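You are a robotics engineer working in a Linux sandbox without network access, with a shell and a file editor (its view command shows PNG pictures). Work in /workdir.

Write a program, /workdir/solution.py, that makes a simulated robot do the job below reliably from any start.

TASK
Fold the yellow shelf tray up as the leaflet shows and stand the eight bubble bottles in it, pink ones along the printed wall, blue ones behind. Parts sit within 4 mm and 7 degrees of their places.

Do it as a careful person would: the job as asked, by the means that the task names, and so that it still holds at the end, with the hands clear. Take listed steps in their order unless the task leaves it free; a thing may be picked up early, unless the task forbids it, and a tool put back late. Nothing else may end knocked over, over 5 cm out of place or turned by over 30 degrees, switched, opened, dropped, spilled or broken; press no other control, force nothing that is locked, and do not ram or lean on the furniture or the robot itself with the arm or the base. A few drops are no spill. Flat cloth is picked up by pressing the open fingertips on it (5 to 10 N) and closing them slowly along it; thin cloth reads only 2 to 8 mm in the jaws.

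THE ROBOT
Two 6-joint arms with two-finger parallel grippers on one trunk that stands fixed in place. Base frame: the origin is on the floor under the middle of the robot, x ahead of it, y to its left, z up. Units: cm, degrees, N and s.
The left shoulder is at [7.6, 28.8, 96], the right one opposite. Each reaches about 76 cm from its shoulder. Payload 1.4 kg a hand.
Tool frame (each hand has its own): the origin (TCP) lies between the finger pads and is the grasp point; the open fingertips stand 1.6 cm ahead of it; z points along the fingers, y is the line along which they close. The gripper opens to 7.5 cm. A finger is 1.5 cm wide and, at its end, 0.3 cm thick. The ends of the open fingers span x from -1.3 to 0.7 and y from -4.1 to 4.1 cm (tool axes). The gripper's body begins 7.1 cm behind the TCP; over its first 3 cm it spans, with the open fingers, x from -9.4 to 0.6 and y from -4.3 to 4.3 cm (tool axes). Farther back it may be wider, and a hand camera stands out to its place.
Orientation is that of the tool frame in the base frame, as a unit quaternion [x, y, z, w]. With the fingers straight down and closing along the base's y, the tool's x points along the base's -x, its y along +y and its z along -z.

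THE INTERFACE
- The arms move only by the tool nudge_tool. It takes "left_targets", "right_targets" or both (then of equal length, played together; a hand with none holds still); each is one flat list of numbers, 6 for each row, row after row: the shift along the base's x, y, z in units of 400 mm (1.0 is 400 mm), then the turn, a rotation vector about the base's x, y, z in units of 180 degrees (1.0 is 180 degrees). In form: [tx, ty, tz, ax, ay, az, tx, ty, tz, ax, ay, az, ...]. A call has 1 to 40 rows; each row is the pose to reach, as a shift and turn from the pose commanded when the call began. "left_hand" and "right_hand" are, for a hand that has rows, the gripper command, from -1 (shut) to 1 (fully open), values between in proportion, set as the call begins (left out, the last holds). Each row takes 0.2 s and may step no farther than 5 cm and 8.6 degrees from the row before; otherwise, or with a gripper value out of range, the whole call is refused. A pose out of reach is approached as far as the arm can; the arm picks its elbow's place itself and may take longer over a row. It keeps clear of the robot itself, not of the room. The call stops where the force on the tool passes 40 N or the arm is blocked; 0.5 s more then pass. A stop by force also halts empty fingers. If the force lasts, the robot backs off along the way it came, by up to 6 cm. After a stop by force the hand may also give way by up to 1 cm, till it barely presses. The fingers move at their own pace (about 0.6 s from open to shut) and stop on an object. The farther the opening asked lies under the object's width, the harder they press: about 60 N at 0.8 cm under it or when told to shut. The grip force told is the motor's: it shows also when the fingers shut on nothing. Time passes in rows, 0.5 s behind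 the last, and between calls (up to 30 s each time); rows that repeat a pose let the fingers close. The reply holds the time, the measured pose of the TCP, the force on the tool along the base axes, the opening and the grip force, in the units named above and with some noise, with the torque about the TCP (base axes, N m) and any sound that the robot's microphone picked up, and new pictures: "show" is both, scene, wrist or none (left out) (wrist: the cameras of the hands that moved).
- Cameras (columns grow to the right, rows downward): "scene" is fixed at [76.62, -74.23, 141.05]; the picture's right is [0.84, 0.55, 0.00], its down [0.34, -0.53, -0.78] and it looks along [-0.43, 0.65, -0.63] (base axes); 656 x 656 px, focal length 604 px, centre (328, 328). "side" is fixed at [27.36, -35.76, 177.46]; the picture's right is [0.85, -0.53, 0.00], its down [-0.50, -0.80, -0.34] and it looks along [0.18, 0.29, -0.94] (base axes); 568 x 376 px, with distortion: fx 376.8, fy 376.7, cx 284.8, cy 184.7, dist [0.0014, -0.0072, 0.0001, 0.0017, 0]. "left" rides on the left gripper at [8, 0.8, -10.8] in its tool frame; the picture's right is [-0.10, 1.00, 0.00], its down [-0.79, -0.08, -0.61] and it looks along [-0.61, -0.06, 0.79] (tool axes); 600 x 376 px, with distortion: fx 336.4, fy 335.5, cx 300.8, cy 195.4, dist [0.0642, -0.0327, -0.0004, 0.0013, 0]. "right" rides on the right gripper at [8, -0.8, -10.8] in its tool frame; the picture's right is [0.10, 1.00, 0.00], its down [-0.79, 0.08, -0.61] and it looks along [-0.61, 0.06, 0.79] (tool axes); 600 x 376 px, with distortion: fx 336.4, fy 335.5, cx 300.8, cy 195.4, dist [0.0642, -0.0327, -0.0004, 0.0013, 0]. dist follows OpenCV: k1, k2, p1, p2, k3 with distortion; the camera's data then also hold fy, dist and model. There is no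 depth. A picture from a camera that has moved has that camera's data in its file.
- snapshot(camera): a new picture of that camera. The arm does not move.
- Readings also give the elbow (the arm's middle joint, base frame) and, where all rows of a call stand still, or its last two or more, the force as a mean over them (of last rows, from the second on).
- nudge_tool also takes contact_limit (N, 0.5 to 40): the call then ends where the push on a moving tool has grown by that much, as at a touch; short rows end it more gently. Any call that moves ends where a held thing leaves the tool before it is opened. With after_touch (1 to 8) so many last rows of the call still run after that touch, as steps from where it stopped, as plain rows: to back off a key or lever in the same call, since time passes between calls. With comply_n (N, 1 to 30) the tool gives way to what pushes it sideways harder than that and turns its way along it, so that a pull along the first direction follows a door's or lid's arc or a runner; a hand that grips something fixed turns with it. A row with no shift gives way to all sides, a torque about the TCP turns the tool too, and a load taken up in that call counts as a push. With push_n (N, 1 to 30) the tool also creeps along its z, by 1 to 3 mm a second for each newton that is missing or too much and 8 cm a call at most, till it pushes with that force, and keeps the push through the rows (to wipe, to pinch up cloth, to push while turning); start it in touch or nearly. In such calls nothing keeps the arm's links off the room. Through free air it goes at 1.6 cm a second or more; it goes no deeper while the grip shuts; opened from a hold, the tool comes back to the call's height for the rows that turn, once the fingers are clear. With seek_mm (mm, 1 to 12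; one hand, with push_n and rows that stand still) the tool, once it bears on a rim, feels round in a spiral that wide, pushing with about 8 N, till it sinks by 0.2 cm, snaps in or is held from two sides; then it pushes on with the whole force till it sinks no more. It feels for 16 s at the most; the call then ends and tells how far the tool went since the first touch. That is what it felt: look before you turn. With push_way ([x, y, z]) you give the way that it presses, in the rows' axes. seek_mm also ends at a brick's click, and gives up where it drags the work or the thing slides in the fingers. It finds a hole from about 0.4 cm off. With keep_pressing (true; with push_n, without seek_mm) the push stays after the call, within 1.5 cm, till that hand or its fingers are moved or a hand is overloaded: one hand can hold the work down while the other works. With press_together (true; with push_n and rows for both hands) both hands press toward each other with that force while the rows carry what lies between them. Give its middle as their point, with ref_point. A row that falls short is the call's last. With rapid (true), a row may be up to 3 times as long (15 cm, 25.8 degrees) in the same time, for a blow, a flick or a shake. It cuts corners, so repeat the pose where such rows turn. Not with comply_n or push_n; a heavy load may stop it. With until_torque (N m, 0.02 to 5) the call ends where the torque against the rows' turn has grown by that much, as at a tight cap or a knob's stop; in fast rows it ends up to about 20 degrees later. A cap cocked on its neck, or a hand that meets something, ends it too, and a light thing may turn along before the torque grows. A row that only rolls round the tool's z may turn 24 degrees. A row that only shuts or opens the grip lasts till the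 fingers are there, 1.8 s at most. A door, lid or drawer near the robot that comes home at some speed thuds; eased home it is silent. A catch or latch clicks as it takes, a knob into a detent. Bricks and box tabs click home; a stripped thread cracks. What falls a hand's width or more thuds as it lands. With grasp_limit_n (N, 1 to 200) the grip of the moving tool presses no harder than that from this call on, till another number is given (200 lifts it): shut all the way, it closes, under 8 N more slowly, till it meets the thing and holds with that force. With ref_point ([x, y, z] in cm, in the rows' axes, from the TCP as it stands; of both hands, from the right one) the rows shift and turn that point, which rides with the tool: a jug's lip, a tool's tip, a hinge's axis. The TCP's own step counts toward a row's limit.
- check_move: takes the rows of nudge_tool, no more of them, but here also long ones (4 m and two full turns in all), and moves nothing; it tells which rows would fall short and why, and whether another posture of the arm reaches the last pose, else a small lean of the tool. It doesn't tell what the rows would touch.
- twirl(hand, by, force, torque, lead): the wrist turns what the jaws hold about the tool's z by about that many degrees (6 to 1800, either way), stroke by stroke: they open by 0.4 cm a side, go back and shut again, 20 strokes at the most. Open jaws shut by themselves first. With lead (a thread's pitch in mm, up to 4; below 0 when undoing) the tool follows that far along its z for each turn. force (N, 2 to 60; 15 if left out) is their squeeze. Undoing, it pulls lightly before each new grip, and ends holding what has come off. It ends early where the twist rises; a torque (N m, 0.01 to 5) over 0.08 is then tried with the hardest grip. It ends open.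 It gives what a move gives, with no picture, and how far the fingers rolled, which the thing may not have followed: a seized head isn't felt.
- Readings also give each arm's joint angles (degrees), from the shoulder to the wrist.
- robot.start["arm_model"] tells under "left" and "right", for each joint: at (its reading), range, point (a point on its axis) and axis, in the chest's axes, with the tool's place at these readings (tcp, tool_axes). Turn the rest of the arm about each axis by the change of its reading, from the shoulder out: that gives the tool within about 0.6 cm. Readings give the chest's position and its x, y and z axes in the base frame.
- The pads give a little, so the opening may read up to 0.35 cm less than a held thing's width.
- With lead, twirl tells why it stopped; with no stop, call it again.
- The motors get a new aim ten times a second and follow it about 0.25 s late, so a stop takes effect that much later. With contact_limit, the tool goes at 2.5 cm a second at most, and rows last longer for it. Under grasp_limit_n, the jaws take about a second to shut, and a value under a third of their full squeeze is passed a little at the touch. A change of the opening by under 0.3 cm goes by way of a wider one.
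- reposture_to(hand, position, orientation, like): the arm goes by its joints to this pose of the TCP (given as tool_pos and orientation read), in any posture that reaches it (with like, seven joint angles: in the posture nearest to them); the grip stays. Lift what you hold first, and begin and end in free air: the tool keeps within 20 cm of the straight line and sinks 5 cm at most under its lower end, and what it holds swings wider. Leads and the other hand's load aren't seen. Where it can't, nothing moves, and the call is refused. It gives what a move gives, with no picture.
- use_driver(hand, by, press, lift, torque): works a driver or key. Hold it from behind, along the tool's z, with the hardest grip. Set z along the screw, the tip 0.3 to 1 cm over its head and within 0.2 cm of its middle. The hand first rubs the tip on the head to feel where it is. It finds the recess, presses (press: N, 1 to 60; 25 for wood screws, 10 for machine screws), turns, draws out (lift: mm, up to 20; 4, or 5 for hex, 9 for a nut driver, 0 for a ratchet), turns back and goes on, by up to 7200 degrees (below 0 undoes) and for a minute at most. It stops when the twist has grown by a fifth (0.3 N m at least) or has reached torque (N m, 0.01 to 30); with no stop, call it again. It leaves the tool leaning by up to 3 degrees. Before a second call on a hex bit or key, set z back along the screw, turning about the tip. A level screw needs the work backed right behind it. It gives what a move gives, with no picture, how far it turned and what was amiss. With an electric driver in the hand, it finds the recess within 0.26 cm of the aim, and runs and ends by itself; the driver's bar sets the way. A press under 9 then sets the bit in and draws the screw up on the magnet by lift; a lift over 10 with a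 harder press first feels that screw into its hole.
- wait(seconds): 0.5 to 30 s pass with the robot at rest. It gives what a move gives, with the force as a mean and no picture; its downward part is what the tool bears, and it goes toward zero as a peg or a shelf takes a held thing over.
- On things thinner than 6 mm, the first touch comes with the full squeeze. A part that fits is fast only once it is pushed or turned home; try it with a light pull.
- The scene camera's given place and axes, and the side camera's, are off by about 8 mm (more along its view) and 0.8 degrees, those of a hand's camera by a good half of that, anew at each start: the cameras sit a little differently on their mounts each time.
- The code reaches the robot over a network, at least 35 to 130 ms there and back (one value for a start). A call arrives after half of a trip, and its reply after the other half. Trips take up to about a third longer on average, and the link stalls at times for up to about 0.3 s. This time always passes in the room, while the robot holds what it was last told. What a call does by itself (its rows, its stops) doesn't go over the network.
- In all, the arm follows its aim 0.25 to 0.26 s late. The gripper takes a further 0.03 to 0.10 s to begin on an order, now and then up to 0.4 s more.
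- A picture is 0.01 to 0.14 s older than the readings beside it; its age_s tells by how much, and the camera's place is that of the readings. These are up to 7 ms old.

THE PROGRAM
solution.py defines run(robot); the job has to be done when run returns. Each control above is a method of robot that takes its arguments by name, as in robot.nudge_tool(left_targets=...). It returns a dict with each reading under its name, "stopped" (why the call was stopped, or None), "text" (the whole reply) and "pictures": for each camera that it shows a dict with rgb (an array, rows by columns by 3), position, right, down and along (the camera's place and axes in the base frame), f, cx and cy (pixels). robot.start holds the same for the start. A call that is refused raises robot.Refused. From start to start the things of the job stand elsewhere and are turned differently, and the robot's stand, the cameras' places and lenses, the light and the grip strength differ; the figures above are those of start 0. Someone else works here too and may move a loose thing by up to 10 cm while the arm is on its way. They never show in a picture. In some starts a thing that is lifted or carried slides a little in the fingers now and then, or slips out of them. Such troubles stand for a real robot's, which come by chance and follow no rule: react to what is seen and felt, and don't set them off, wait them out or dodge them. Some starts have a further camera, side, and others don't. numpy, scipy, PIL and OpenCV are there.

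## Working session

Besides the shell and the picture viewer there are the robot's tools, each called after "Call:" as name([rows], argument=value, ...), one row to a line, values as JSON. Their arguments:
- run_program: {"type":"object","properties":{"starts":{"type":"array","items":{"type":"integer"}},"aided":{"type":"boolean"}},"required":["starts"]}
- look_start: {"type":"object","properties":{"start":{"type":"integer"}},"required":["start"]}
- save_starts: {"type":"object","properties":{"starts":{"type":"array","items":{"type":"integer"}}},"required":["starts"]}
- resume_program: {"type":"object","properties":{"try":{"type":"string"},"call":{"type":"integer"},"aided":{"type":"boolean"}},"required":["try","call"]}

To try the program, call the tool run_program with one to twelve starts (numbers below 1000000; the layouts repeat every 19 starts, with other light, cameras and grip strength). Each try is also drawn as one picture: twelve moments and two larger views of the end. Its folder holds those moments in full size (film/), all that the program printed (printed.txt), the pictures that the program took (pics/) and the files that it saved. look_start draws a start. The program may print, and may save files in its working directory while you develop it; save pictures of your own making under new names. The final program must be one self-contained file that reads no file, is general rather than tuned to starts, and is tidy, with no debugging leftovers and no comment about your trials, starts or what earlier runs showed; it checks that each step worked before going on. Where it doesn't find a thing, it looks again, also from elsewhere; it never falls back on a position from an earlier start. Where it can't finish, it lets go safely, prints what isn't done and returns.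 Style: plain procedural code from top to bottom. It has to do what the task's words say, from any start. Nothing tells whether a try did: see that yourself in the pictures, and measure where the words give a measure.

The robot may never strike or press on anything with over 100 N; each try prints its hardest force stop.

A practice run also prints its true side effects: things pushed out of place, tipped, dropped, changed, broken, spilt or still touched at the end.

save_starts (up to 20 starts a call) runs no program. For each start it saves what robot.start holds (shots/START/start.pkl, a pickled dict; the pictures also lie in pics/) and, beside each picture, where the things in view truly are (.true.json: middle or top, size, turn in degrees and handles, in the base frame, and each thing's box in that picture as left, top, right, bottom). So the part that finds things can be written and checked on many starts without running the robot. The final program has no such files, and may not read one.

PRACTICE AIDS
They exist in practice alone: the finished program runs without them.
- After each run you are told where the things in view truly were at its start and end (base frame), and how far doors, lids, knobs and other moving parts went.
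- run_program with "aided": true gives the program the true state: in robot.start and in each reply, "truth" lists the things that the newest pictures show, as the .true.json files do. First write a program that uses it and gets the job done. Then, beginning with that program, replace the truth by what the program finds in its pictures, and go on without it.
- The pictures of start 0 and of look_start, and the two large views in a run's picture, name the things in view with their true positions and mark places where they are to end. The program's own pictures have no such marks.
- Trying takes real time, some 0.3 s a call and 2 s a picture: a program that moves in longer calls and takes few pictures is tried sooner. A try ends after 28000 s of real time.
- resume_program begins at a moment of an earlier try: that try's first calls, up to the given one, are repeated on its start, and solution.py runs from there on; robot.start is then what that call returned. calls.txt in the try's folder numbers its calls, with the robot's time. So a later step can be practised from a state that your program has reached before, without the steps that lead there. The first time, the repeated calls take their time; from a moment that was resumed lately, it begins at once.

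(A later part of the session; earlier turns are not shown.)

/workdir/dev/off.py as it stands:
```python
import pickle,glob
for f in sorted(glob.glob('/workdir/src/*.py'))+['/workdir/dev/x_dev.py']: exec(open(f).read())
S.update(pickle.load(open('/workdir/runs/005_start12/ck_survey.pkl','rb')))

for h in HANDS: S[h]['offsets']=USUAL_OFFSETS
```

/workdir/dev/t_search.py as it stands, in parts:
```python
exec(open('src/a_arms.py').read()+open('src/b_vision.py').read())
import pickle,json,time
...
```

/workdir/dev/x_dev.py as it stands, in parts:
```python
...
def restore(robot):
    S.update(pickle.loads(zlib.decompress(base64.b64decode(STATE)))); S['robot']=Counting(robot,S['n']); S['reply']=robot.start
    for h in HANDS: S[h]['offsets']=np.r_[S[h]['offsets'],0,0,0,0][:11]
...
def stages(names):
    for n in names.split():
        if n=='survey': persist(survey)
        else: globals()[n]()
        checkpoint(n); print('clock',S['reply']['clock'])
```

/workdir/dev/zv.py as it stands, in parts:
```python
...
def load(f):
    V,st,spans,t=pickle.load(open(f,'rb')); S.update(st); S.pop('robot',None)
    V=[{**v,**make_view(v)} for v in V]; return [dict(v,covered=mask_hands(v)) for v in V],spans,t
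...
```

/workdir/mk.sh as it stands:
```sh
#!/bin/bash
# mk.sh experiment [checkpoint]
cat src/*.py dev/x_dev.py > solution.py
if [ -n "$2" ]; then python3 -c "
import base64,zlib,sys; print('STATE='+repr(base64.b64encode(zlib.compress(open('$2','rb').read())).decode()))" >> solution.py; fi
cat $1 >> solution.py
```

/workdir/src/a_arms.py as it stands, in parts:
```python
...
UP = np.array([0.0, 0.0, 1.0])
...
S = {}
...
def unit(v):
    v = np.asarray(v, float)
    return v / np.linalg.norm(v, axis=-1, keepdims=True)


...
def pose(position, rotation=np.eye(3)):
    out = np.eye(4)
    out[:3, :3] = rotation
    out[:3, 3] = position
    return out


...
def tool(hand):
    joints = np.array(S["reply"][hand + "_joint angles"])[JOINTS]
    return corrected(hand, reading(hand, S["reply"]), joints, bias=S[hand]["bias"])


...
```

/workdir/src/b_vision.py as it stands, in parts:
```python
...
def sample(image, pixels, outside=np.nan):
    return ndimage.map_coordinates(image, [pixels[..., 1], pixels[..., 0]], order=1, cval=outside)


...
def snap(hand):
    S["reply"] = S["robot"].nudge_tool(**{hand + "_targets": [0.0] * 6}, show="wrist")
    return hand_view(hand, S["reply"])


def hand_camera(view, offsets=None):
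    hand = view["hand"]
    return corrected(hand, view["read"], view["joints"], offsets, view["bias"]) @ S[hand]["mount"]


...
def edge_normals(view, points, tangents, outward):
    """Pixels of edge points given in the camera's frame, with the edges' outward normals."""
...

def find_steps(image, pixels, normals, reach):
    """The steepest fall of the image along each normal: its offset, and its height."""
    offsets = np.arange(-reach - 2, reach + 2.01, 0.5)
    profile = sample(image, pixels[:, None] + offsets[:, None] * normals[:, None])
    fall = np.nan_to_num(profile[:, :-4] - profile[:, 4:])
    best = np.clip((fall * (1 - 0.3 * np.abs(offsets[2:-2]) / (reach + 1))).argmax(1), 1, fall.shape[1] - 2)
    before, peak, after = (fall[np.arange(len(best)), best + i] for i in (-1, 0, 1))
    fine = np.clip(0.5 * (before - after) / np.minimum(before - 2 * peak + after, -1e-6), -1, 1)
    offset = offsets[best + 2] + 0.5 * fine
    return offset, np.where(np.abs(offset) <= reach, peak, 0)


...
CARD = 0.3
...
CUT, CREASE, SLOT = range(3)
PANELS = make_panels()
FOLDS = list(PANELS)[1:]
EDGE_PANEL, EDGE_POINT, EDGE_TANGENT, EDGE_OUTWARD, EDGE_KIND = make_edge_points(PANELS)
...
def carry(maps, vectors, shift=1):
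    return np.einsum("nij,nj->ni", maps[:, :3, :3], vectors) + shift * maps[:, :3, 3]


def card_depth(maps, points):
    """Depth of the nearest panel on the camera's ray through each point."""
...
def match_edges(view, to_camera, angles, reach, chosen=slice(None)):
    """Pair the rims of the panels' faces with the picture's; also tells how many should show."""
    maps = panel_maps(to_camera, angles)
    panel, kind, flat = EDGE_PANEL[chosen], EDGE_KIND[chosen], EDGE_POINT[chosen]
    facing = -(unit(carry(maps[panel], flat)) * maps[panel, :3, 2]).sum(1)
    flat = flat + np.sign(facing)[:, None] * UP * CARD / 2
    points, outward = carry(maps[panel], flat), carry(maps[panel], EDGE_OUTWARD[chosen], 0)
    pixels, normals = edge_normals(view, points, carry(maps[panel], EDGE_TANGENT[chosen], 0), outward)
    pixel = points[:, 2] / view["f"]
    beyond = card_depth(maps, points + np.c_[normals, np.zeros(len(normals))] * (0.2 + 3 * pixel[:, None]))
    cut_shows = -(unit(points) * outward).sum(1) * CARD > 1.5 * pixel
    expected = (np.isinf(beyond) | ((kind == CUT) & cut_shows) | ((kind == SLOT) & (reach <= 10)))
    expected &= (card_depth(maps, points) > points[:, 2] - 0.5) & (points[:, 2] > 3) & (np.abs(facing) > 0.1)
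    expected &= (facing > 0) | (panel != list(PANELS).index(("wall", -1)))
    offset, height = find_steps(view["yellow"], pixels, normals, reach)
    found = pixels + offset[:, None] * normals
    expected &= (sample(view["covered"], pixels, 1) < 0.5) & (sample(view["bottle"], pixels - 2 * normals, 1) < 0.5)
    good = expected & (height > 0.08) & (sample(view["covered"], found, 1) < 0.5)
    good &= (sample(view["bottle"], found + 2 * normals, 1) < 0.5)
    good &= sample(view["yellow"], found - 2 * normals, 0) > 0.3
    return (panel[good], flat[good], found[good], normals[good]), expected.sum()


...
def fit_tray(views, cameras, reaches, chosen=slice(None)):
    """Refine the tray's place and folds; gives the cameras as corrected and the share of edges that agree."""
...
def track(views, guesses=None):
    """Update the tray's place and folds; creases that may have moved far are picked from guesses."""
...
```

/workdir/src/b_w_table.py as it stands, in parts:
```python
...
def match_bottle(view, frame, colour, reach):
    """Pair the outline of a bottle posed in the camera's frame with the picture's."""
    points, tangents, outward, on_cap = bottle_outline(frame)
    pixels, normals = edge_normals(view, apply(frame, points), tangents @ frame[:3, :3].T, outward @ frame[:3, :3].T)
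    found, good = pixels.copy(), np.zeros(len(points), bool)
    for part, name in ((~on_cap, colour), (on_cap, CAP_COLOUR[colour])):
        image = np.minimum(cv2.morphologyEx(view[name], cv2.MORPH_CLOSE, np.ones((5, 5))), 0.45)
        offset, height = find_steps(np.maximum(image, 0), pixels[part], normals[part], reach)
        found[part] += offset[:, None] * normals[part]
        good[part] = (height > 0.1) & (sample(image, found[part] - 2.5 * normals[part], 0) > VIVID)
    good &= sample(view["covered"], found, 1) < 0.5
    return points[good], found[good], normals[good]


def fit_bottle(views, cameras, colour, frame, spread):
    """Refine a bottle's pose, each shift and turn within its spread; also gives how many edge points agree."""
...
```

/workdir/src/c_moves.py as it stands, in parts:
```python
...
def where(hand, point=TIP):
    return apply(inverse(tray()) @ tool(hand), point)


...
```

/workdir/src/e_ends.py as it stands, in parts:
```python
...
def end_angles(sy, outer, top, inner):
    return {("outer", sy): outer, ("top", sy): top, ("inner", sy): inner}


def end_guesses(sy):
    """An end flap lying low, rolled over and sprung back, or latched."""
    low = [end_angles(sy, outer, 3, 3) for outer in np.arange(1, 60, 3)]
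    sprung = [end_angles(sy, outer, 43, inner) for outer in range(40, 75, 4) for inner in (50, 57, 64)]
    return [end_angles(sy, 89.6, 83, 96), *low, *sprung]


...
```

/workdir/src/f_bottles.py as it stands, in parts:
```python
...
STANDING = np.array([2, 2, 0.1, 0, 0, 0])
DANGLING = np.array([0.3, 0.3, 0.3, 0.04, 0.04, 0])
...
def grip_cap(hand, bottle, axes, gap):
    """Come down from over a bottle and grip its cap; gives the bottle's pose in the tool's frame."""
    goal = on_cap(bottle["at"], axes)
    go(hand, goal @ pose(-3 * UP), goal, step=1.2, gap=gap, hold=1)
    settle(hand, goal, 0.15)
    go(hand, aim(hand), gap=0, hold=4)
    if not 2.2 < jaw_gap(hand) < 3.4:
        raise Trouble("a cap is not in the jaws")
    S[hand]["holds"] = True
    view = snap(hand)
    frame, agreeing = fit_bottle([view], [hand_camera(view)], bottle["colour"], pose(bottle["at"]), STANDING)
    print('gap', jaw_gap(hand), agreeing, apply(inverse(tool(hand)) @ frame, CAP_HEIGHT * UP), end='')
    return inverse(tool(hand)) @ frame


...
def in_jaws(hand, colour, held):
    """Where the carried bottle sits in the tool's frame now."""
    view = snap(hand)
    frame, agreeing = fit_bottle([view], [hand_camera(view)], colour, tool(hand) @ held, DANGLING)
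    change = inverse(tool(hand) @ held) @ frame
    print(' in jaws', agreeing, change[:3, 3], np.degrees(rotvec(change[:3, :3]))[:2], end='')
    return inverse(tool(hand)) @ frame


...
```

View /workdir/pics/a.png

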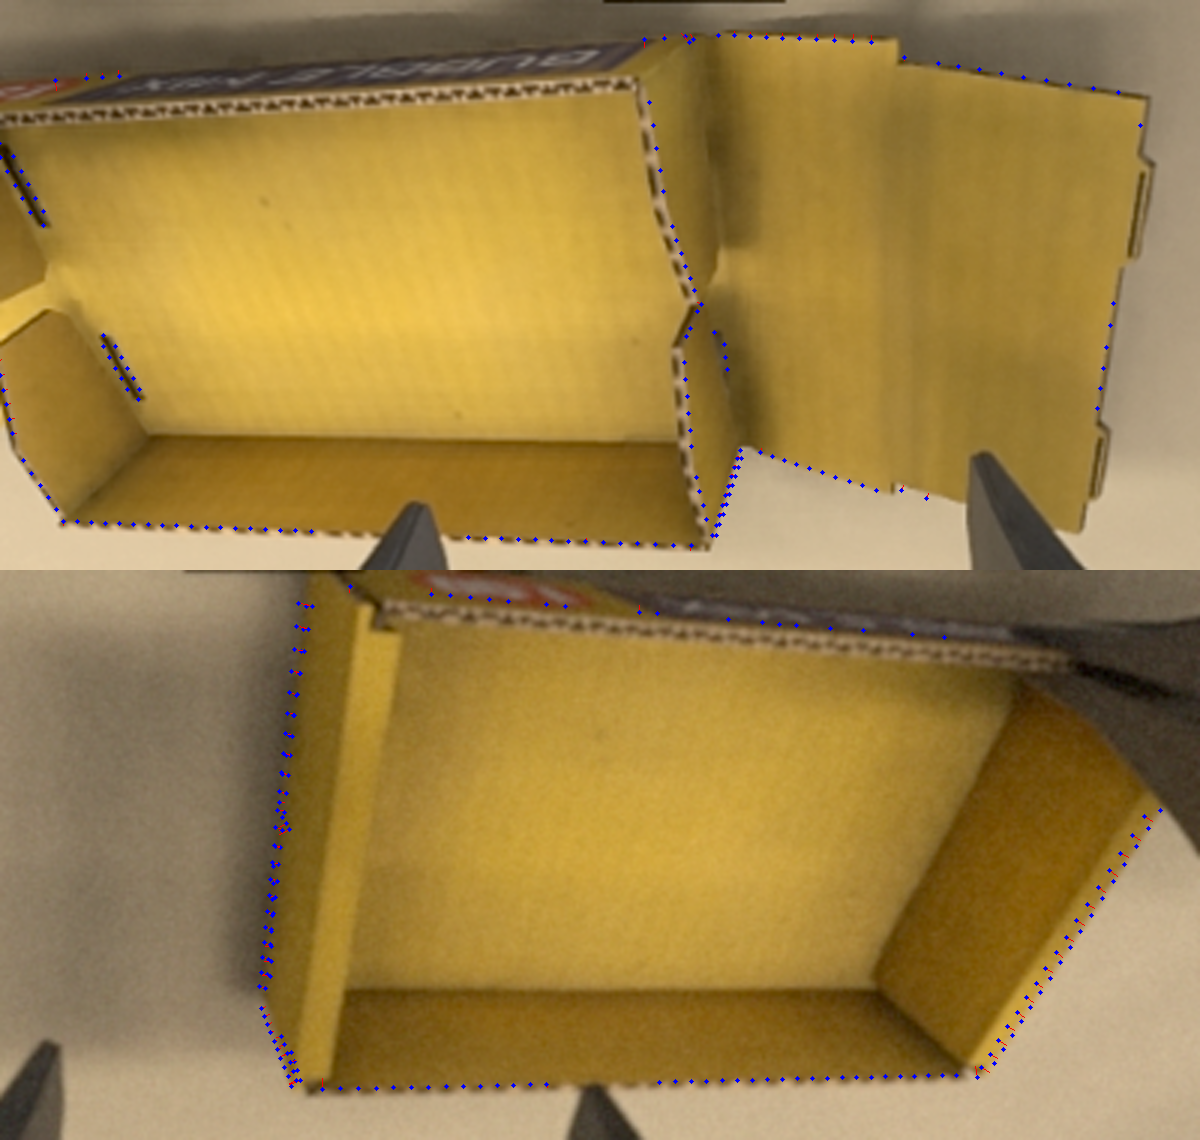

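```bash
cd /workdir && cat > dev/tall.py <<'E'
# replay many looks, print only numbers
exec(open('/workdir/dev/zv.py').read().split("if __name__")[0])
for f in sys.argv[1:]:
    V,spans,t=load(f)
    if spans and ('outer',1) in spans[0]: spans=end_guesses(1)
    if spans and ('outer',-1) in spans[0]: spans=end_guesses(-1)
    sup=track(V,spans)
    print(f[5:8],f.split('_')[-1][:-4],V[0]['hand'][0],f'{sup:.2f}',S['place']-[*t['T'][0][:2],t['T'][1]+90] if 'T' in t else '',' '.join(f"{NAME[k]}={v:.0f}/{t.get(NAME[k],'')}" for k,v in S['angles'].items() if k in (spans or [{}])[0] or k[0]=='wall'))
E
F="runs/100_start19/v_{114,119,184,186,191,211,325}.pkl runs/101_start19/v_[34]*.pkl runs/102_start19/v_*.pkl"
eval python3 dev/tall.py $F > /tmp/before.txt
python3 - <<'E'
p='src/b_vision.py'; s=open(p).read()
old=s[s.index("    facing = -(unit(carry(maps[panel], flat))"):s.index("    offset, height = find_steps(view[\"yellow\"]")]
new='''    facing = -(unit(carry(maps[panel], flat)) * maps[panel, :3, 2]).sum(1)
    printed = (panel == list(PANELS).index(("wall", -1))) & (facing < 0.1)
    flat = flat + np.where(printed, 1, np.sign(facing))[:, None] * UP * CARD / 2
    points, outward = carry(maps[panel], flat), carry(maps[panel], EDGE_OUTWARD[chosen], 0)
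    away = np.where(printed[:, None], -maps[panel, :3, 2], outward)
    pixels, normals = edge_normals(view, points, carry(maps[panel], EDGE_TANGENT[chosen], 0), away)
    pixel = points[:, 2] / view["f"]
    step = np.c_[normals, np.zeros(len(normals))] * (0.2 + 3 * pixel[:, None])
    outline = np.isinf(card_depth(maps, points + np.where(printed[:, None], -step, step)))
    cut_shows = (kind == CUT) & (-(unit(points) * outward).sum(1) * CARD > 1.5 * pixel)
    expected = (outline | cut_shows | ((kind == SLOT) & (reach <= 10))) & (np.abs(facing) > 0.1)
    expected = np.where(printed, cut_shows & ~outline, expected & ((kind != CREASE) | (facing < 0)))
    expected &= (card_depth(maps, points) > points[:, 2] - 0.5) & (points[:, 2] > 3)
'''
s=s.replace(old,new); open(p,'w').write(s)
p='src/e_ends.py'; s=open(p).read()
s=s.replace("end_angles(sy, outer, 3, 3) for outer","end_angles(sy, outer, 1.5, 1.5) for outer").replace("end_angles(sy, 89.6, 83, 96)","end_angles(sy, 89.5, 88, 91)"); open(p,'w').write(s)
E
eval python3 dev/tall.py $F > /tmp/after.txt; paste -d'\n' /tmp/before.txt <(sed 's/^/      -> /' /tmp/after.txt | cut -c1-9,19-)
```

```text
100 114 l 0.97 [-0.78 -0.12 -0.47] bw=0/-0.0 fw=0/-0.0
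      ->  0.99 [-0.78 -0.12 -0.47] bw=0/-0.0 fw=0/-0.0
100 119 l 0.99 [-0.8  -0.37 -0.77] bw=0/0.0 fw=3/0.0
      ->  0.99 [-0.8  -0.37 -0.77] bw=0/0.0 fw=3/0.0
100 184 l 0.66 [-0.77 -0.18  0.21] bw=0/ fw=86/85.9
      ->  0.69 [-0.75 -0.17  0.22] bw=0/ fw=81/85.9
100 186 l 0.68 [-0.79 -0.19  0.03] bw=-0/ fw=84/85.9
      ->  0.80 [-0.79 -0.19  0.01] bw=-0/ fw=81/85.9
100 191 l 0.94 [-0.7  -0.02  0.29] bw=0/0.4 fw=84/85.8
      ->  0.94 [-0.7  -0.02  0.29] bw=0/0.4 fw=84/85.8
100 211 l 0.97 [-0.76  0.05 -0.15] bw=13/12.4 fw=85/85.7
      ->  0.99 [-0.78  0.08 -0.11] bw=11/12.4 fw=85/85.7
100 325 l 0.44 [-1.19 -0.2  -1.87] bw=80/145.1 fw=85/57.3
      ->  0.54 [-1.15 -0.19 -1.75] bw=79/145.1 fw=77/57.3
101 327 l 0.84 [-0.78 -0.16 -0.37] bw=87/ lbe=-8/-10.3 fw=69/
      ->  0.85 [-0.78 -0.16 -0.36] bw=87/ lbe=-8/-10.3 fw=69/
101 335 l 0.85 [-0.76 -0.1   0.28] bw=88/87.5 fw=69/69.1
      ->  0.87 [-0.76 -0.1   0.27] bw=88/87.5 fw=69/69.1
101 345 l 0.88 [-0.68 -0.02  0.4 ] bw=88/87.4 lbe=96/95.9 fw=69/69.1
      ->  0.89 [-0.68 -0.02  0.4 ] bw=88/87.4 lbe=96/95.9 fw=69/69.1
101 350 l 0.79 [-0.82 -0.18 -0.12] bw=85/86.5 fw=71/69.1 lfe=75/-6.3
      ->  0.81 [-0.82 -0.18 -0.14] bw=85/86.5 fw=70/69.1 lfe=67/-6.3
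101 358 l 0.52 [-0.82 -0.24 -0.36] bw=86/86.5 fw=86/84.7
      ->  0.74 [-0.81 -0.2  -0.64] bw=85/86.5 fw=81/84.7
101 368 l 0.60 [-0.76 -0.24 -0.09] bw=86/86.5 fw=86/84.6 lfe=90/89.2
      ->  0.78 [-0.77 -0.22 -0.24] bw=85/86.5 fw=81/84.6 lfe=91/89.2
101 373 r 0.64 [-0.76 -0.02  0.41] bw=86/87.2 rbe=-10/-10.2 fw=84/84.7
      ->  0.73 [-0.74 -0.02  0.4 ] bw=86/87.2 rbe=-10/-10.2 fw=81/84.7
101 381 r 0.58 [-0.93  0.18  0.6 ] bw=87/87.1 fw=84/85.0
      ->  0.70 [-0.9   0.18  0.55] bw=87/87.1 fw=81/85.0
101 390 r 0.82 [-0.82  0.05 -0.28] bw=87/87.0 rbe=86/86.6 fw=80/85.0
      ->  0.66 [-0.82  0.05 -0.3 ] bw=87/87.0 rbe=86/86.6 fw=82/85.0
101 395 r 0.63 [-0.89  0.2  -0.14] bw=87/87.3 fw=80/85.0 rfe=-1/-6.3
      ->  0.74 [-0.87  0.21 -0.14] bw=87/87.3 fw=80/85.0 rfe=-2/-6.3
101 403 r 0.74 [-0.87  0.22  0.04] bw=87/87.2 fw=85/85.2
      ->  0.70 [-0.83  0.22 -0.04] bw=87/87.2 fw=85/85.2
101 413 r 0.73 [-1.    0.17  0.32] bw=85/87.2 fw=85/85.1 rfe=92/91.2
      ->  0.75 [-0.94  0.17  0.25] bw=86/87.2 fw=82/85.1 rfe=92/91.2
102 419 l 0.67 [-0.2  -0.23 -0.42] bw=91/ fw=87/ low=0/0.2 lwt=3/-0.1 liw=3/-0.1
      ->  0.78 [-0.84 -0.1   0.37] bw=86/ fw=84/ low=4/0.2 lwt=1/-0.1 liw=1/-0.1
102 438 l 0.60 [-0.33 -0.25 -0.19] bw=91/87.1 fw=87/86.1 low=15/ lwt=3/1.3 liw=3/1.4
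      ->  0.76 [-0.88 -0.06  0.24] bw=87/87.1 fw=83/86.1 low=28/ lwt=1/1.3 liw=1/1.4
102 441 r 0.61 [-0.55 -0.04 -0.14] bw=90/87.1 fw=88/86.8 row=-1/ rwt=2/ riw=2/
      ->  0.66 [-0.81 -0.02  0.45] bw=86/87.1 fw=83/86.8 row=1/ rwt=1/ riw=1/
102 460 r 0.61 [-0.25  0.33 -0.17] bw=91/87.1 fw=86/86.1 row=20/ rwt=4/1.3 riw=4/1.4
      ->  0.68 [-0.84  0.07 -0.63] bw=88/87.1 fw=81/86.1 row=28/ rwt=1/1.3 riw=1/1.4
102 463 l 0.64 [-0.49 -0.07 -0.19] bw=89/87.1 fw=88/87.2 low=21/26.3 lwt=4/1.3 liw=4/1.3
      ->  0.72 [-0.83  0.1  -0.13] bw=88/87.1 fw=82/87.2 low=28/26.3 lwt=1/1.3 liw=1/1.3
102 472 l 0.70 [-0.65 -0.09  0.43] bw=89/86.9 fw=89/87.7
      ->  0.84 [-0.86  0.03  0.62] bw=88/86.9 fw=84/87.7
102 505 l 0.70 [-0.07 -0.03 -1.16] bw=92/87.1 fw=89/87.8 low=92/26.3 lwt=83/88.9 liw=96/1.3
      ->  0.76 [-0.79  0.03  0.09] bw=87/87.1 fw=84/87.8 low=89/26.3 lwt=88/88.9 liw=91/1.3
102 511 r 0.54 [-0.14  0.19 -0.37] bw=93/87.1 fw=88/87.2 row=13/26.6 rwt=3/1.2 riw=3/1.3
      ->  0.71 [-0.99 -0.03 -0.49] bw=87/87.1 fw=84/87.2 row=28/26.6 rwt=1/1.2 riw=1/1.3
102 520 r 0.55 [0.17 0.34 0.03] bw=93/87.1 fw=89/88.1
      ->  0.67 [-0.31  0.18  0.21] bw=90/87.1 fw=85/88.1
102 558 r 0.53 [-0.4   0.14 -0.1 ] bw=91/87.1 fw=89/88.6 row=91/26.6 rwt=83/88.0 riw=96/1.4
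      ->  0.67 [-0.56  0.21 -0.37] bw=89/87.1 fw=87/88.6 row=89/26.6 rwt=88/88.0 riw=91/1.4
```

```bash
cd /workdir && python3 dev/zv.py runs/102_start19/v_438.pkl:60,0,400,170:low=26 runs/102_start19/v_558.pkl:200,0,400,190:row=89.5:rwt=88:riw=91:lwt=88:liw=91
```

```text
0.7339449541284404 [-0.89 -0.02  0.27] {'bw': 88, 'lbe': 95, 'rbe': 85, 'fw': 83, 'lfe': 89, 'rfe': 92, 'low': 27, 'lwt': 3, 'liw': 3, 'row': 0, 'rwt': 0, 'riw': 0}
0.657608695652174 [-0.6   0.21 -0.37] {'bw': 89, 'lbe': 95, 'rbe': 84, 'fw': 87, 'lfe': 86, 'rfe': 84, 'low': 90, 'lwt': 88, 'liw': 91, 'row': 89, 'rwt': 88, 'riw': 91}
```

View /workdir/pics/a.png

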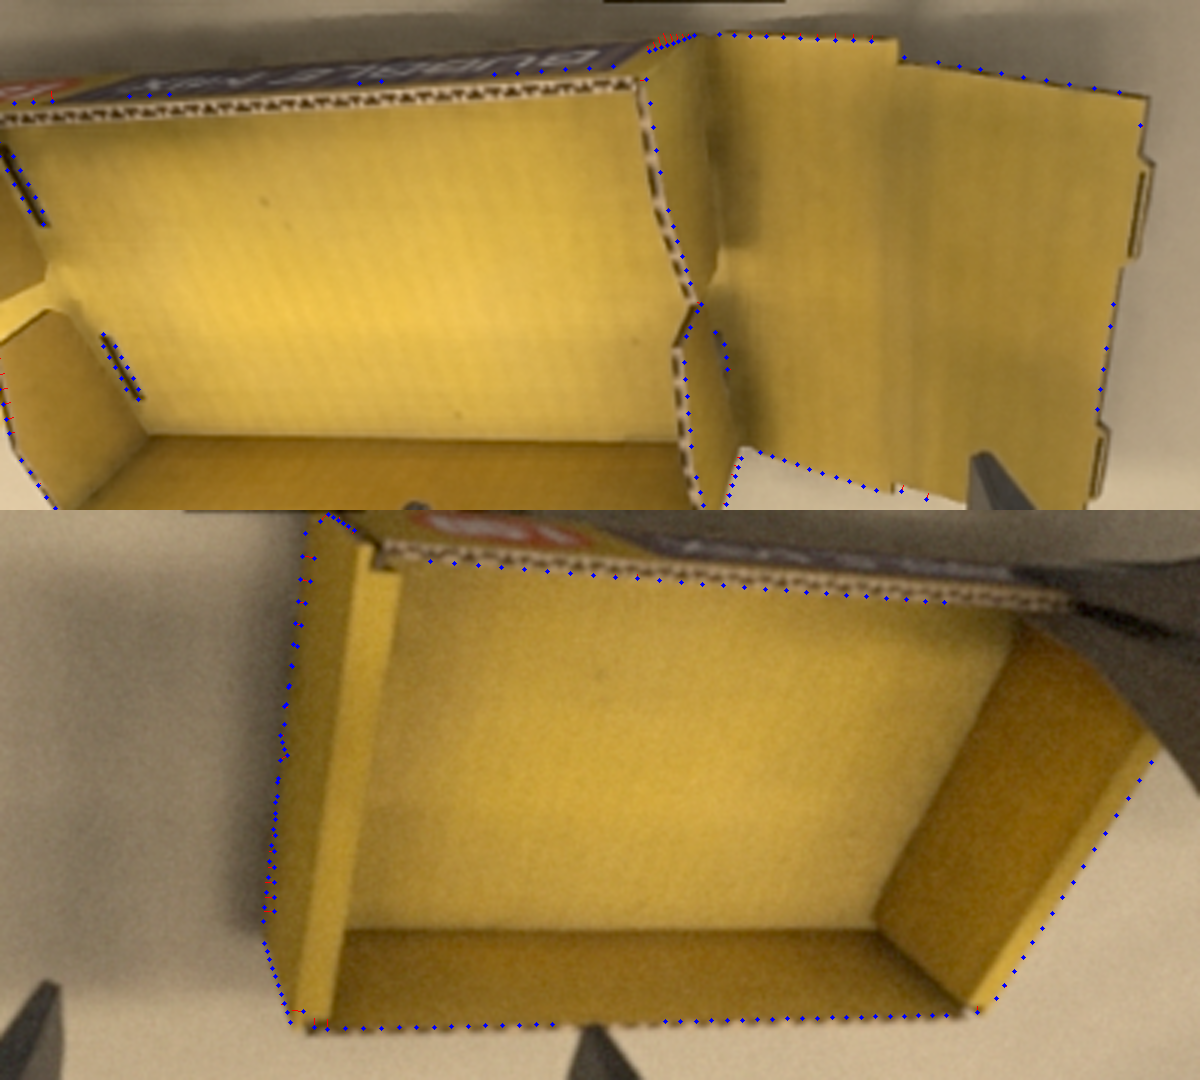

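```bash
cd /workdir && cat > dev/t17.py <<'E'
exec(open('/workdir/dev/zv.py').read().split("if __name__")[0])
for f,x,y in (('runs/102_start19/v_438.pkl',200,32),('runs/102_start19/v_558.pkl',420,22)):
    V,_,_=load(f); v=V[0]
    for dx in (0,2,4): print(v['yellow'][y+10:max(y-16,0):-1,x+dx])
    print(v['yellow'][y+10:max(y-16,0):-1,x:x+1].mean(1)*0+v['light'][y+10:max(y-16,0):-1,x])
E
python3 dev/t17.py
```

```text
[ 0.49  0.49  0.49  0.49  0.49  0.48  0.45  0.39  0.31  0.25  0.2   0.19  0.22  0.27  0.3   0.29  0.16  0.08  0.04  0.   -0.02 -0.03  0.03  0.09  0.15  0.18]
[ 0.48  0.48  0.48  0.49  0.48  0.47  0.44  0.39  0.32  0.26  0.21  0.19  0.22  0.27  0.3   0.27  0.15  0.09  0.04 -0.01  0.01  0.    0.04  0.08  0.14  0.18]
[0.48 0.48 0.48 0.48 0.47 0.47 0.45 0.41 0.34 0.27 0.23 0.22 0.24 0.26 0.3  0.25 0.12 0.06 0.05 0.02 0.01 0.03 0.07 0.1  0.15 0.19]
[166. 164. 162. 159. 159. 157. 160. 156. 166. 132.  82.  62. 126. 147.  94.  61.  50.  46.  45.  60.  67.  75.  42.  34.  51.  60.]
[0.48 0.48 0.48 0.47 0.47 0.48 0.47 0.45 0.41 0.37 0.32 0.28 0.25 0.26 0.3  0.33 0.32 0.27 0.18 0.08 0.05 0.06 0.08 0.1  0.13 0.19]
[0.48 0.48 0.48 0.47 0.48 0.48 0.47 0.46 0.42 0.36 0.31 0.26 0.23 0.24 0.27 0.32 0.31 0.23 0.12 0.05 0.05 0.06 0.08 0.12 0.17 0.21]
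[0.49 0.49 0.48 0.48 0.48 0.47 0.47 0.45 0.4  0.36 0.3  0.26 0.24 0.26 0.28 0.3  0.29 0.2  0.11 0.06 0.05 0.05 0.07 0.1  0.14 0.2 ]
[157. 156. 156. 154. 149. 150. 153. 153. 151. 145. 128. 107.  85.  94. 108. 100.  80.  59.  42.  37.  40.  44.  45.  48.  48.  49.]
```

```bash
cd /workdir && python3 - <<'E'
p='src/b_vision.py'; s=open(p).read()
s=s.replace('''def find_steps(image, pixels, normals, reach):
    """The steepest fall of the image along each normal: its offset, and its height."""''','''def find_steps(image, pixels, normals, reach, least=-np.inf):
    """The steepest fall of the image along each normal, down to its least value: offset and height."""''')
s=s.replace('''    profile = sample(image, pixels[:, None] + offsets[:, None] * normals[:, None])
''','''    profile = np.maximum(sample(image, pixels[:, None] + offsets[:, None] * normals[:, None]), least)
''')
s=s.replace('''find_steps(view["yellow"], pixels, normals, reach)''','''find_steps(view["yellow"], pixels, normals, reach, np.where(printed, 0.25, -1)[:, None])''')
s=s.replace('''good = expected & (height > 0.08)''','''good = expected & (height > np.where(printed, 0.05, 0.08))''')
open(p,'w').write(s)
p='src/b_w_table.py'; s=open(p).read()
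s=s.replace("find_steps(np.maximum(image, 0), pixels[part], normals[part], reach)","find_steps(image, pixels[part], normals[part], reach, 0)"); open(p,'w').write(s)
E
F="runs/100_start19/v_{184,186,325}.pkl runs/101_start19/v_{350,368,390,413}.pkl runs/102_start19/v_*.pkl"
eval python3 dev/tall.py $F; python3 dev/zv.py runs/102_start19/v_520.pkl:100,0,500,190:lwt=88:liw=91 runs/100_start19/v_325.pkl:60,0,500,190:fw=69:bw=86:lbe=-8:rbe=-8:lfe=-8:rfe=-8
```

```text
100 184 l 0.70 [-0.74 -0.17  0.28] bw=0/ fw=82/85.9
100 186 l 0.80 [-0.79 -0.19  0.05] bw=-0/ fw=86/85.9
100 325 l 0.82 [-0.71 -0.08 -0.28] bw=86/145.1 fw=71/57.3
101 350 l 0.81 [-0.82 -0.18 -0.14] bw=85/86.5 fw=70/69.1 lfe=67/-6.3
101 368 l 0.77 [-0.76 -0.24 -0.09] bw=86/86.5 fw=86/84.6 lfe=90/89.2
101 390 r 0.73 [-0.75  0.06 -0.62] bw=87/87.0 rbe=86/86.6 fw=86/85.0
101 413 r 0.75 [-0.91  0.15  0.32] bw=86/87.2 fw=82/85.1 rfe=94/91.2
102 419 l 0.85 [-0.8  -0.1   0.43] bw=86/ fw=88/ low=2/0.2 lwt=2/-0.1 liw=1/-0.1
102 438 l 0.82 [-0.85 -0.07  0.32] bw=88/87.1 fw=87/86.1 low=28/ lwt=1/1.3 liw=1/1.4
102 441 r 0.78 [-0.78 -0.02  0.39] bw=87/87.1 fw=88/86.8 row=0/ rwt=1/ riw=1/
102 460 r 0.79 [-0.7   0.16 -0.48] bw=88/87.1 fw=86/86.1 row=25/ rwt=2/1.3 riw=2/1.4
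102 463 l 0.83 [-0.72 -0.   -0.29] bw=88/87.1 fw=87/87.2 low=26/26.3 lwt=2/1.3 liw=2/1.3
102 472 l 0.88 [-0.68 -0.09  0.38] bw=89/86.9 fw=88/87.7
102 505 l 0.79 [-0.64  0.   -0.18] bw=88/87.1 fw=88/87.8 low=89/26.3 lwt=88/88.9 liw=91/1.3
102 511 r 0.74 [-0.71  0.1  -0.66] bw=88/87.1 fw=87/87.2 row=24/26.6 rwt=2/1.2 riw=2/1.3
102 520 r 0.72 [-0.29  0.26  0.13] bw=90/87.1 fw=86/88.1
102 558 r 0.66 [-0.59  0.2  -0.37] bw=89/87.1 fw=87/88.6 row=89/26.6 rwt=88/88.0 riw=91/1.4
0.7763975155279503 [-0.44  0.2   0.12] {'bw': 89, 'lbe': 95, 'rbe': 85, 'fw': 86, 'lfe': 86, 'rfe': 87, 'low': 91, 'lwt': 88, 'liw': 91, 'row': 18, 'rwt': 6, 'riw': 6}
0.9264705882352942 [-0.67 -0.07 -0.16] {'bw': 87, 'lbe': -9, 'rbe': -11, 'fw': 69, 'lfe': -7, 'rfe': -8, 'low': 0, 'lwt': 0, 'liw': 0, 'row': 0, 'rwt': 0, 'riw': 0}
```

View /workdir/pics/a.png

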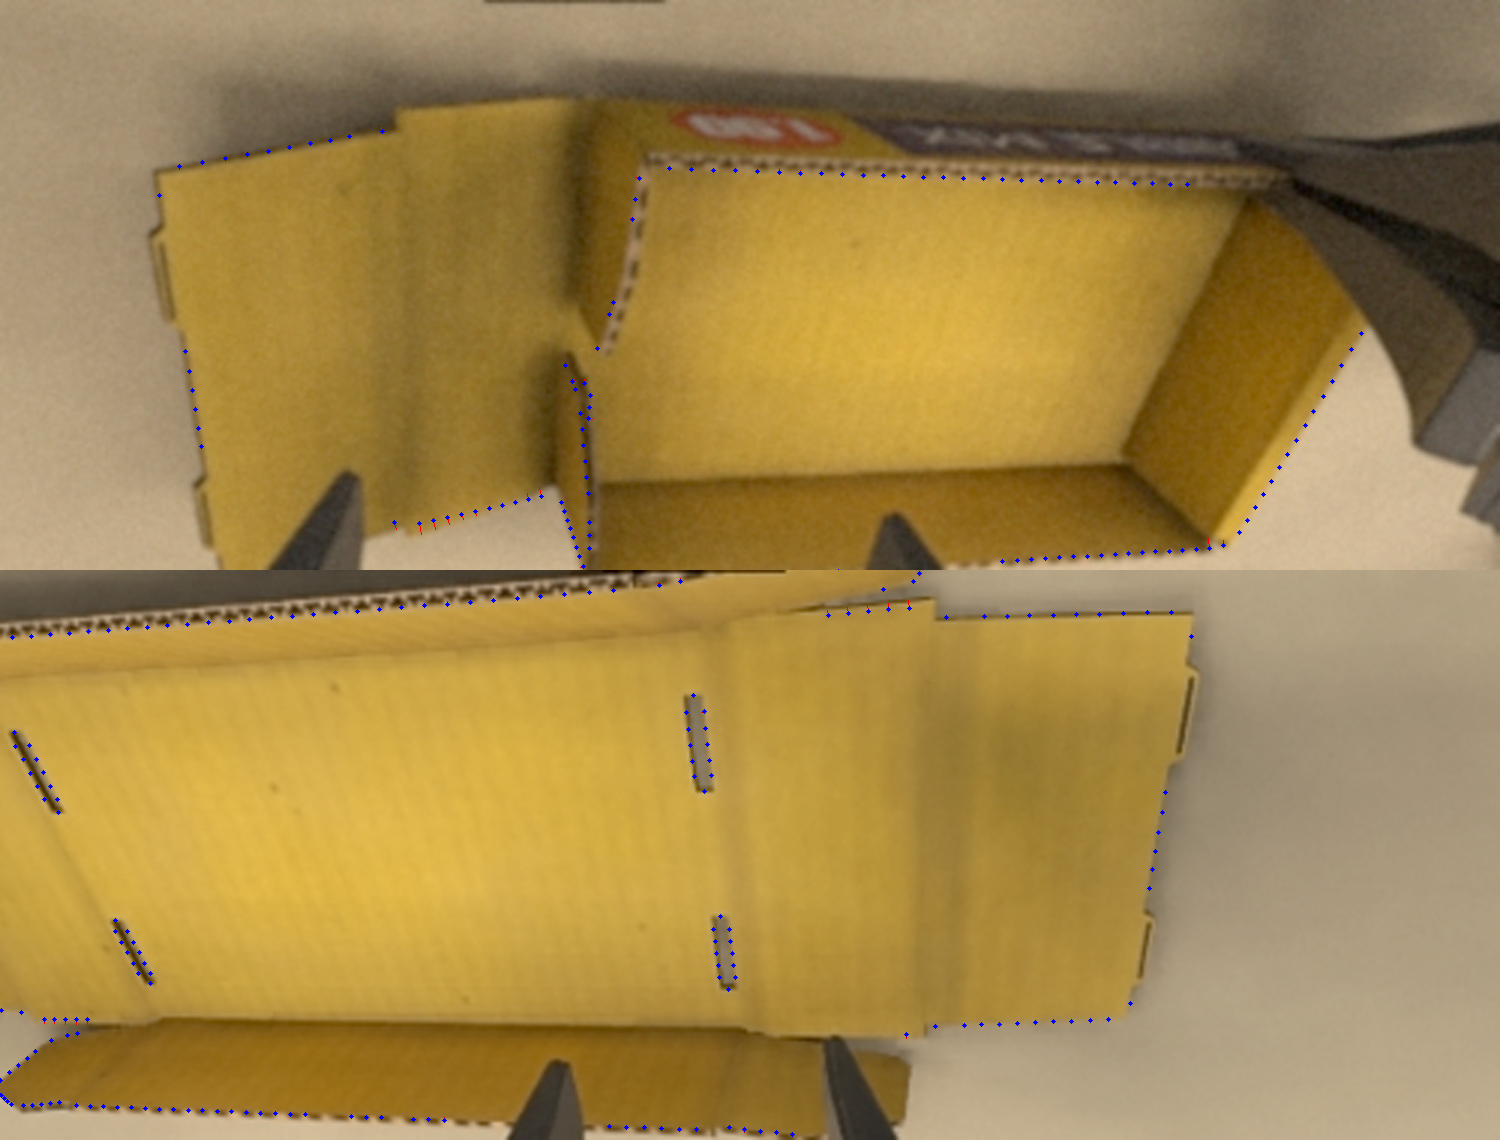

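```bash
cd /workdir && python3 - <<'E'
p='src/f_bottles.py'; s=open(p).read()
s=s.replace('''    view = snap(hand)
    cameras, share = fit_tray([view], [hand_camera(view)], (24, 14, 8, 4, 3))
''','''    view = snap(hand)
    S["angles"] = {name: 90.0 if name[0] in ("ear", "outer", "inner") else 88.0 for name in FOLDS}
    dump('slots', view)
    cameras, share = fit_tray([view], [hand_camera(view)], (24, 14, 8, 4, 3))
''')
s=s.replace('''    frame, agreeing = fit_bottle([view], [hand_camera(view)], colour, tool(hand) @ held, DANGLING)
''','''    dump('jaws', view, colour, tool(hand) @ held)
    frame, agreeing = fit_bottle([view], [hand_camera(view)], colour, tool(hand) @ held, DANGLING)
''')
s=s.replace('''    frame, agreeing = fit_bottle([view], [hand_camera(view)], bottle["colour"], pose(bottle["at"]), STANDING)
''','''    dump('grip', view, bottle["colour"], pose(bottle["at"]))
    frame, agreeing = fit_bottle([view], [hand_camera(view)], bottle["colour"], pose(bottle["at"]), STANDING)
''')
open(p,'w').write(s)
open('dev/x_dev.py','a').write('''def dump(tag,view,*more):
    import copy
    if 'robot' not in S: return
    st=copy.deepcopy({k:v for k,v in S.items() if k not in('robot','reply')})
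    pickle.dump(([{k:v for k,v in view.items() if k not in('light','yellow','card','covered','blue','pink','red','bottle')}],st,more,S['reply'].get('truth')),open(f"{tag}_{S['robot'].n}.pkl",'wb'))
''')
E
cat > dev/e48.py <<'E'
@guard
def run(robot):
    restore(robot)
    stages('fill_tray')
E
./mk.sh dev/e48.py runs/102_start19/ck_fold_ends.pkl
```

```text
(no output)
```

Call:
resume_program(try="102_start19", call=561, aided=true)

```text
start 19: the program ran to its end; ended at 1359 s after 266 calls; force stops 0; side effects: none; picture: runs/103_start19/film.png
truly, at the start (base frame, cm): yellow shelf tray middle [44.0, -1.8, 74.1], turned -108.0 degrees; small bubble bottle middle [41.3, 25.5, 79.9], turned 4.0 degrees; small bubble bottle middle [42.9, -30.2, 79.9], turned 167.0 degrees; small bubble bottle middle [44.5, 34.3, 79.9], turned 35.0 degrees; small bubble bottle middle [36.6, -38.7, 79.9], turned 72.0 degrees; small bubble bottle middle [56.8, -29.0, 79.9], turned 7.0 degrees; small bubble bottle middle [49.6, 22.2, 79.9], turned -28.0 degrees; small bubble bottle middle [58.8, -42.8, 79.9], turned 13.0 degrees; small bubble bottle middle [63.6, 21.7, 79.9], turned 69.0 degrees; yellow shelf tray left front ear middle [40.6, 12.5, 74.1], turned to -0.0 degrees (shut 90.0, open 0.0); yellow shelf tray front wall middle [36.5, 0.7, 74.1], turned to -0.0 degrees (shut 90.0, open 0.0); yellow shelf tray left outer wall middle [48.1, 10.5, 74.1], turned to 0.0 degrees (shut 90.0, open 0.0); yellow shelf tray left wall top middle [49.0, 13.2, 74.1], turned to -0.0 degrees (shut 90.0, open 0.0); yellow shelf tray left inner wall middle [49.8, 15.8, 74.1], turned to -0.0 degrees (shut 90.0, open 0.0); yellow shelf tray right front ear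 middle [32.7, -11.3, 74.1], turned to 0.0 degrees (shut 90.0, open 0.0); yellow shelf tray left back ear middle [55.3, 7.6, 74.1], turned to 0.0 degrees (shut 90.0, open 0.0)
truly, at the end (base frame, cm): yellow shelf tray middle [41.1, 1.7, 74.1], turned -87.0 degrees; small bubble bottle middle [43.5, 4.0, 80.2], turned 9.0 degrees; small bubble bottle middle [44.2, -5.5, 80.2], turned 164.0 degrees; small bubble bottle middle [44.4, 8.5, 80.3], turned 18.0 degrees; small bubble bottle middle [44.2, -0.8, 80.2], turned 93.0 degrees; small bubble bottle middle [38.7, -5.5, 80.2], turned 9.0 degrees; small bubble bottle middle [38.0, 4.0, 80.2], turned -16.0 degrees; small bubble bottle middle [38.7, -0.5, 80.2], turned 30.0 degrees; small bubble bottle middle [36.8, 9.2, 80.0], turned 68.0 degrees; yellow shelf tray right wall top middle [41.6, -8.5, 79.1], turned to 88.0 degrees (shut 90.0, open 0.0); yellow shelf tray right front ear middle [38.2, -8.7, 76.7], turned to 89.4 degrees (shut 90.0, open 0.0); yellow shelf tray right inner wall middle [41.6, -8.2, 76.7], turned to 91.2 degrees (shut 90.0, open 0.0); yellow shelf tray right outer wall middle [41.6, -8.9, 76.6], turned to 89.3 degrees (shut 90.0, open 0.0); yellow shelf tray front wall middle [35.4, 1.4, 76.6], turned to 83.7 degrees (shut 90.0, open 0.0); yellow shelf tray right back ear middle [44.8, -8.4, 76.6], turned to 89.4 degrees (shut 90.0, open 0.0); yellow shelf tray back wall middle [46.7, 1.9, 76.6], turned to 86.2 degrees (shut 90.0, open 0.0)
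truly, parts that move: yellow shelf tray left front ear turns from 90 (shut) to 0 (open) degrees: -0 at the start, -0 to 90.6 on the way, 89.4 at the end; yellow shelf tray front wall turns from 90 (shut) to 0 (open) degrees: -0 at the start, -0 to 88.7 on the way, 83.7 at the end; yellow shelf tray left outer wall turns from 90 (shut) to 0 (open) degrees: 0 at the start, 0 to 90.6 on the way, 89.3 at the end; yellow shelf tray left wall top turns from 90 (shut) to 0 (open) degrees: -0 at the start, -0.1 to 98.7 on the way, 88.7 at the end; yellow shelf tray left inner wall turns from 90 (shut) to 0 (open) degrees: -0 at the start, -0.1 to 108.3 on the way, 90.4 at the end; yellow shelf tray right front ear turns from 90 (shut) to 0 (open) degrees: 0 at the start, 0 to 91.2 on the way, 89.4 at the end; yellow shelf tray left back ear turns from 90 (shut) to 0 (open) degrees: 0 at the start, 0 to 111.6 on the way, 89.4 at the end; yellow shelf tray back wall turns from 90 (shut) to 0 (open) degrees: 87.2 at the start, 86.2 to 87.2 on the way, 86.2 at the end
0.04] [-0.26  0.09]
 slots 0.66 [41.52  1.13 -2.45] 26 [-0.33 -0.18] [-0.23 -0.12]; 28 [-1.37 -0.07] [-1.3   0.05]; 
 slots 0.61 [41.74  1.3  -2.15] 25 [-0.33  0.29] [-0.3   0.17]; 
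fill blue [ 2.55 -2.4 ] [ 35.99 -38.81] 20 gap 2.86 12 [ 0.04 -0.05  0.57] in jaws 16 [-0.06 -0.07 -0.03] [-0.43  0.46] in jaws 16 [-0.29  0.14  0.12] [0.73 0.72]
 slots 0.53 [41.46  1.32 -1.88] 28 [-0.21  0.31] [-0.3   0.17]; 27 [0.03 0.25] [0.03 0.09]; 
 slots 0.62 [41.48  1.16 -2.4 ] 25 [-0.31 -0.2 ] [-0.23 -0.02]; 28 [-1.32 -0.06] [-1.3   0.05]; 
fill pink [-2.55  7.2 ] [63.08 21.64] 35 gap 2.86 17 [-1.53  0.22  3.62] in jaws 21 [ 0.17  0.21 -0.6 ] [2.7 0.6] in jaws 19 [-2.2   0.53  1.04] [0.84 3.91]
 slots 0.48 [40.29  1.64  2.27] 21 [ 0.01 -0.26] [-0.03 -0.23]; 6 [-0.93 -0.83] [ 1.1  -0.58]; 8 [-0.15  0.02] [-1.35  0.51]; 
 slots 0.5 [40.13  1.68  2.74] 27 [ 0.38 -0.06] [ 0.17 -0.15]; 28 [ 0.63 -0.2 ] [ 0.41 -0.26]; 
fill pink [-2.55 -7.2 ] [ 56. -35.] 20 gap 2.86 15 [-0.1   0.01  0.68] in jaws 22 [ 0.03  0.12 -0.01] [ 0.82 -0.11] in jaws 9 [-0.01 -0.13  0.08] [-0.54 -0.39]
 slots 0.56 [40.22  1.8   2.74] 23 [ 0.37 -0.15] [ 0.17 -0.15]; 29 [ 0.6  -0.26] [ 0.41 -0.26]; 22 [0.04 0.14] [-0.22  0.14]; 
 slots 0.55 [40.21  1.63  2.39] 20 [ 0.12 -0.28] [-0.03 -0.23]; 29 [ 1.7  -0.66] [ 1.1  -0.58]; 1 [-3.22  0.36] [-1.35  0.51]; 
fill pink [-2.55  2.4 ] [52. 35.] 15 gap 2.86 20 [-0.28  0.04  0.66] in jaws 26 [-0.26 -0.    0.67] [ 0.11 -1.96] in jaws 18 [ 0.66  0.17 -0.62] [ 0.9  -0.61]
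 slots 0.46 [40.29  1.5   2.3 ] 20 [ 0.09 -0.23] [-0.03 -0.23]; 27 [ 1.67 -0.61] [ 1.1  -0.58]; 1 [-2.97  1.06] [-1.35  0.51]; 28 [-0.24  0.02] [-0.43  0.06]; 
 slots 0.46 [40.14  1.67  2.63] 22 [ 0.39 -0.09] [ 0.17 -0.15]; 25 [ 0.64 -0.21] [ 0.41 -0.26]; 24 [0.07 0.21] [-0.22  0.14]; 
fill pink [-2.55 -2.4 ] [ 58.2  -42.93] 30 gap 2.86 11 [ 0.15 -0.09  0.64]
RETRY fill_slot ('pink', array([-2.55, -2.4 ,  0.3 ])) stopped in row 6 (right hand): the held thing left the tool; the commanded pose is now the measured one

 slots 0.5 [40.18  1.75  2.58] 22 [ 0.4  -0.11] [ 0.17 -0.15]; 27 [ 0.62 -0.22] [ 0.41 -0.26]; 22 [0.06 0.17] [-0.22  0.14]; 
fill pink [-2.55 -2.4 ] [ 57.59 -42.63] 25 gap 2.85 15 [ 0.53 -0.06  1.03] in jaws 17 [ 0.2   0.13 -0.12] [ 0.8  -0.23] in jaws 28 [-0.34 -0.09  0.11] [-0.7   1.09]
 slots 0.42 [40.17  1.91  2.81] 22 [ 0.39 -0.15] [ 0.17 -0.15]; 25 [ 0.59 -0.23] [ 0.41 -0.26]; 23 [0.33 0.48] [0.04 0.33]; 24 [0.04 0.21] [-0.22  0.14]; 
checkpoint fill_tray call 827
clock 1359.3
```

```bash
cd /workdir && head -12 runs/103_start19/printed.txt | cut -c1-400; ls runs/103_start19/*.pkl | xargs -n1 basename | tr '\n' ' '
```

```text
 slots 0.71 [41.66  1.31 -2.2 ] 
fill blue [2.55 7.2 ] [44.05 34.48] 15 gap 2.86 7 [-0.13  0.05  0.51] in jaws 13 [ 0.07  0.02 -0.05] [ 0.27 -0.1 ] in jaws 16 [1.3  0.4  0.05] [ 2.16 -6.84]
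 slots 0.7 [41.49  1.02 -2.54] 27 [-1.3  -0.05] [-1.3   0.05]; 
 slots 0.72 [41.37  1.18 -2.14] 
fill blue [ 2.55 -7.2 ] [ 42.5 -35. ] 15 gap 2.86 9 [ 0.01 -0.04  0.59] in jaws 12 [ 0.07 -0.01 -0.12] [-0.07  0.16] in jaws 11 [ 0.03 -0.01  0.02] [-0.06 -0.2 ]
 slots 0.68 [41.58  1.33 -2.06] 25 [-0.31  0.33] [-0.3   0.17]; 
 slots 0.71 [41.46  1.13 -2.47] 26 [-1.34 -0.02] [-1.3   0.05]; 
fill blue [2.55 2.4 ] [36.5 35. ] 20 gap 2.86 15 [-0.17  0.08  0.55] in jaws 16 [ 0.09  0.01 -0.16] [0.31 0.5 ] in jaws 17 [ 0.03 -0.03 -0.04] [-0.26  0.09]
 slots 0.66 [41.52  1.13 -2.45] 26 [-0.33 -0.18] [-0.23 -0.12]; 28 [-1.37 -0.07] [-1.3   0.05]; 
 slots 0.61 [41.74  1.3  -2.15] 25 [-0.33  0.29] [-0.3   0.17]; 
fill blue [ 2.55 -2.4 ] [ 35.99 -38.81] 20 gap 2.86 12 [ 0.04 -0.05  0.57] in jaws 16 [-0.06 -0.07 -0.03] [-0.43  0.46] in jaws 16 [-0.29  0.14  0.12] [0.73 0.72]
ck_fill_tray.pkl grip_571.pkl grip_603.pkl grip_636.pkl grip_670.pkl grip_703.pkl grip_735.pkl grip_760.pkl grip_792.pkl grip_810.pkl jaws_574.pkl jaws_582.pkl jaws_606.pkl jaws_614.pkl jaws_639.pkl jaws_648.pkl jaws_673.pkl jaws_682.pkl jaws_706.pkl jaws_713.pkl jaws_738.pkl jaws_743.pkl jaws_763.pkl jaws_769.pkl jaws_813.pkl jaws_818.pkl slots_564.pkl slots_591.pkl slots_594.pkl slots_623.pkl slots_626.pkl slots_657.pkl slots_660.pkl slots_691.pkl slots_694.pkl slots_725.pkl slots_728.pkl slots_750.pkl slots_753.pkl slots_778.pkl slots_781.pkl slots_801.pkl slots_827.pkl 
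```

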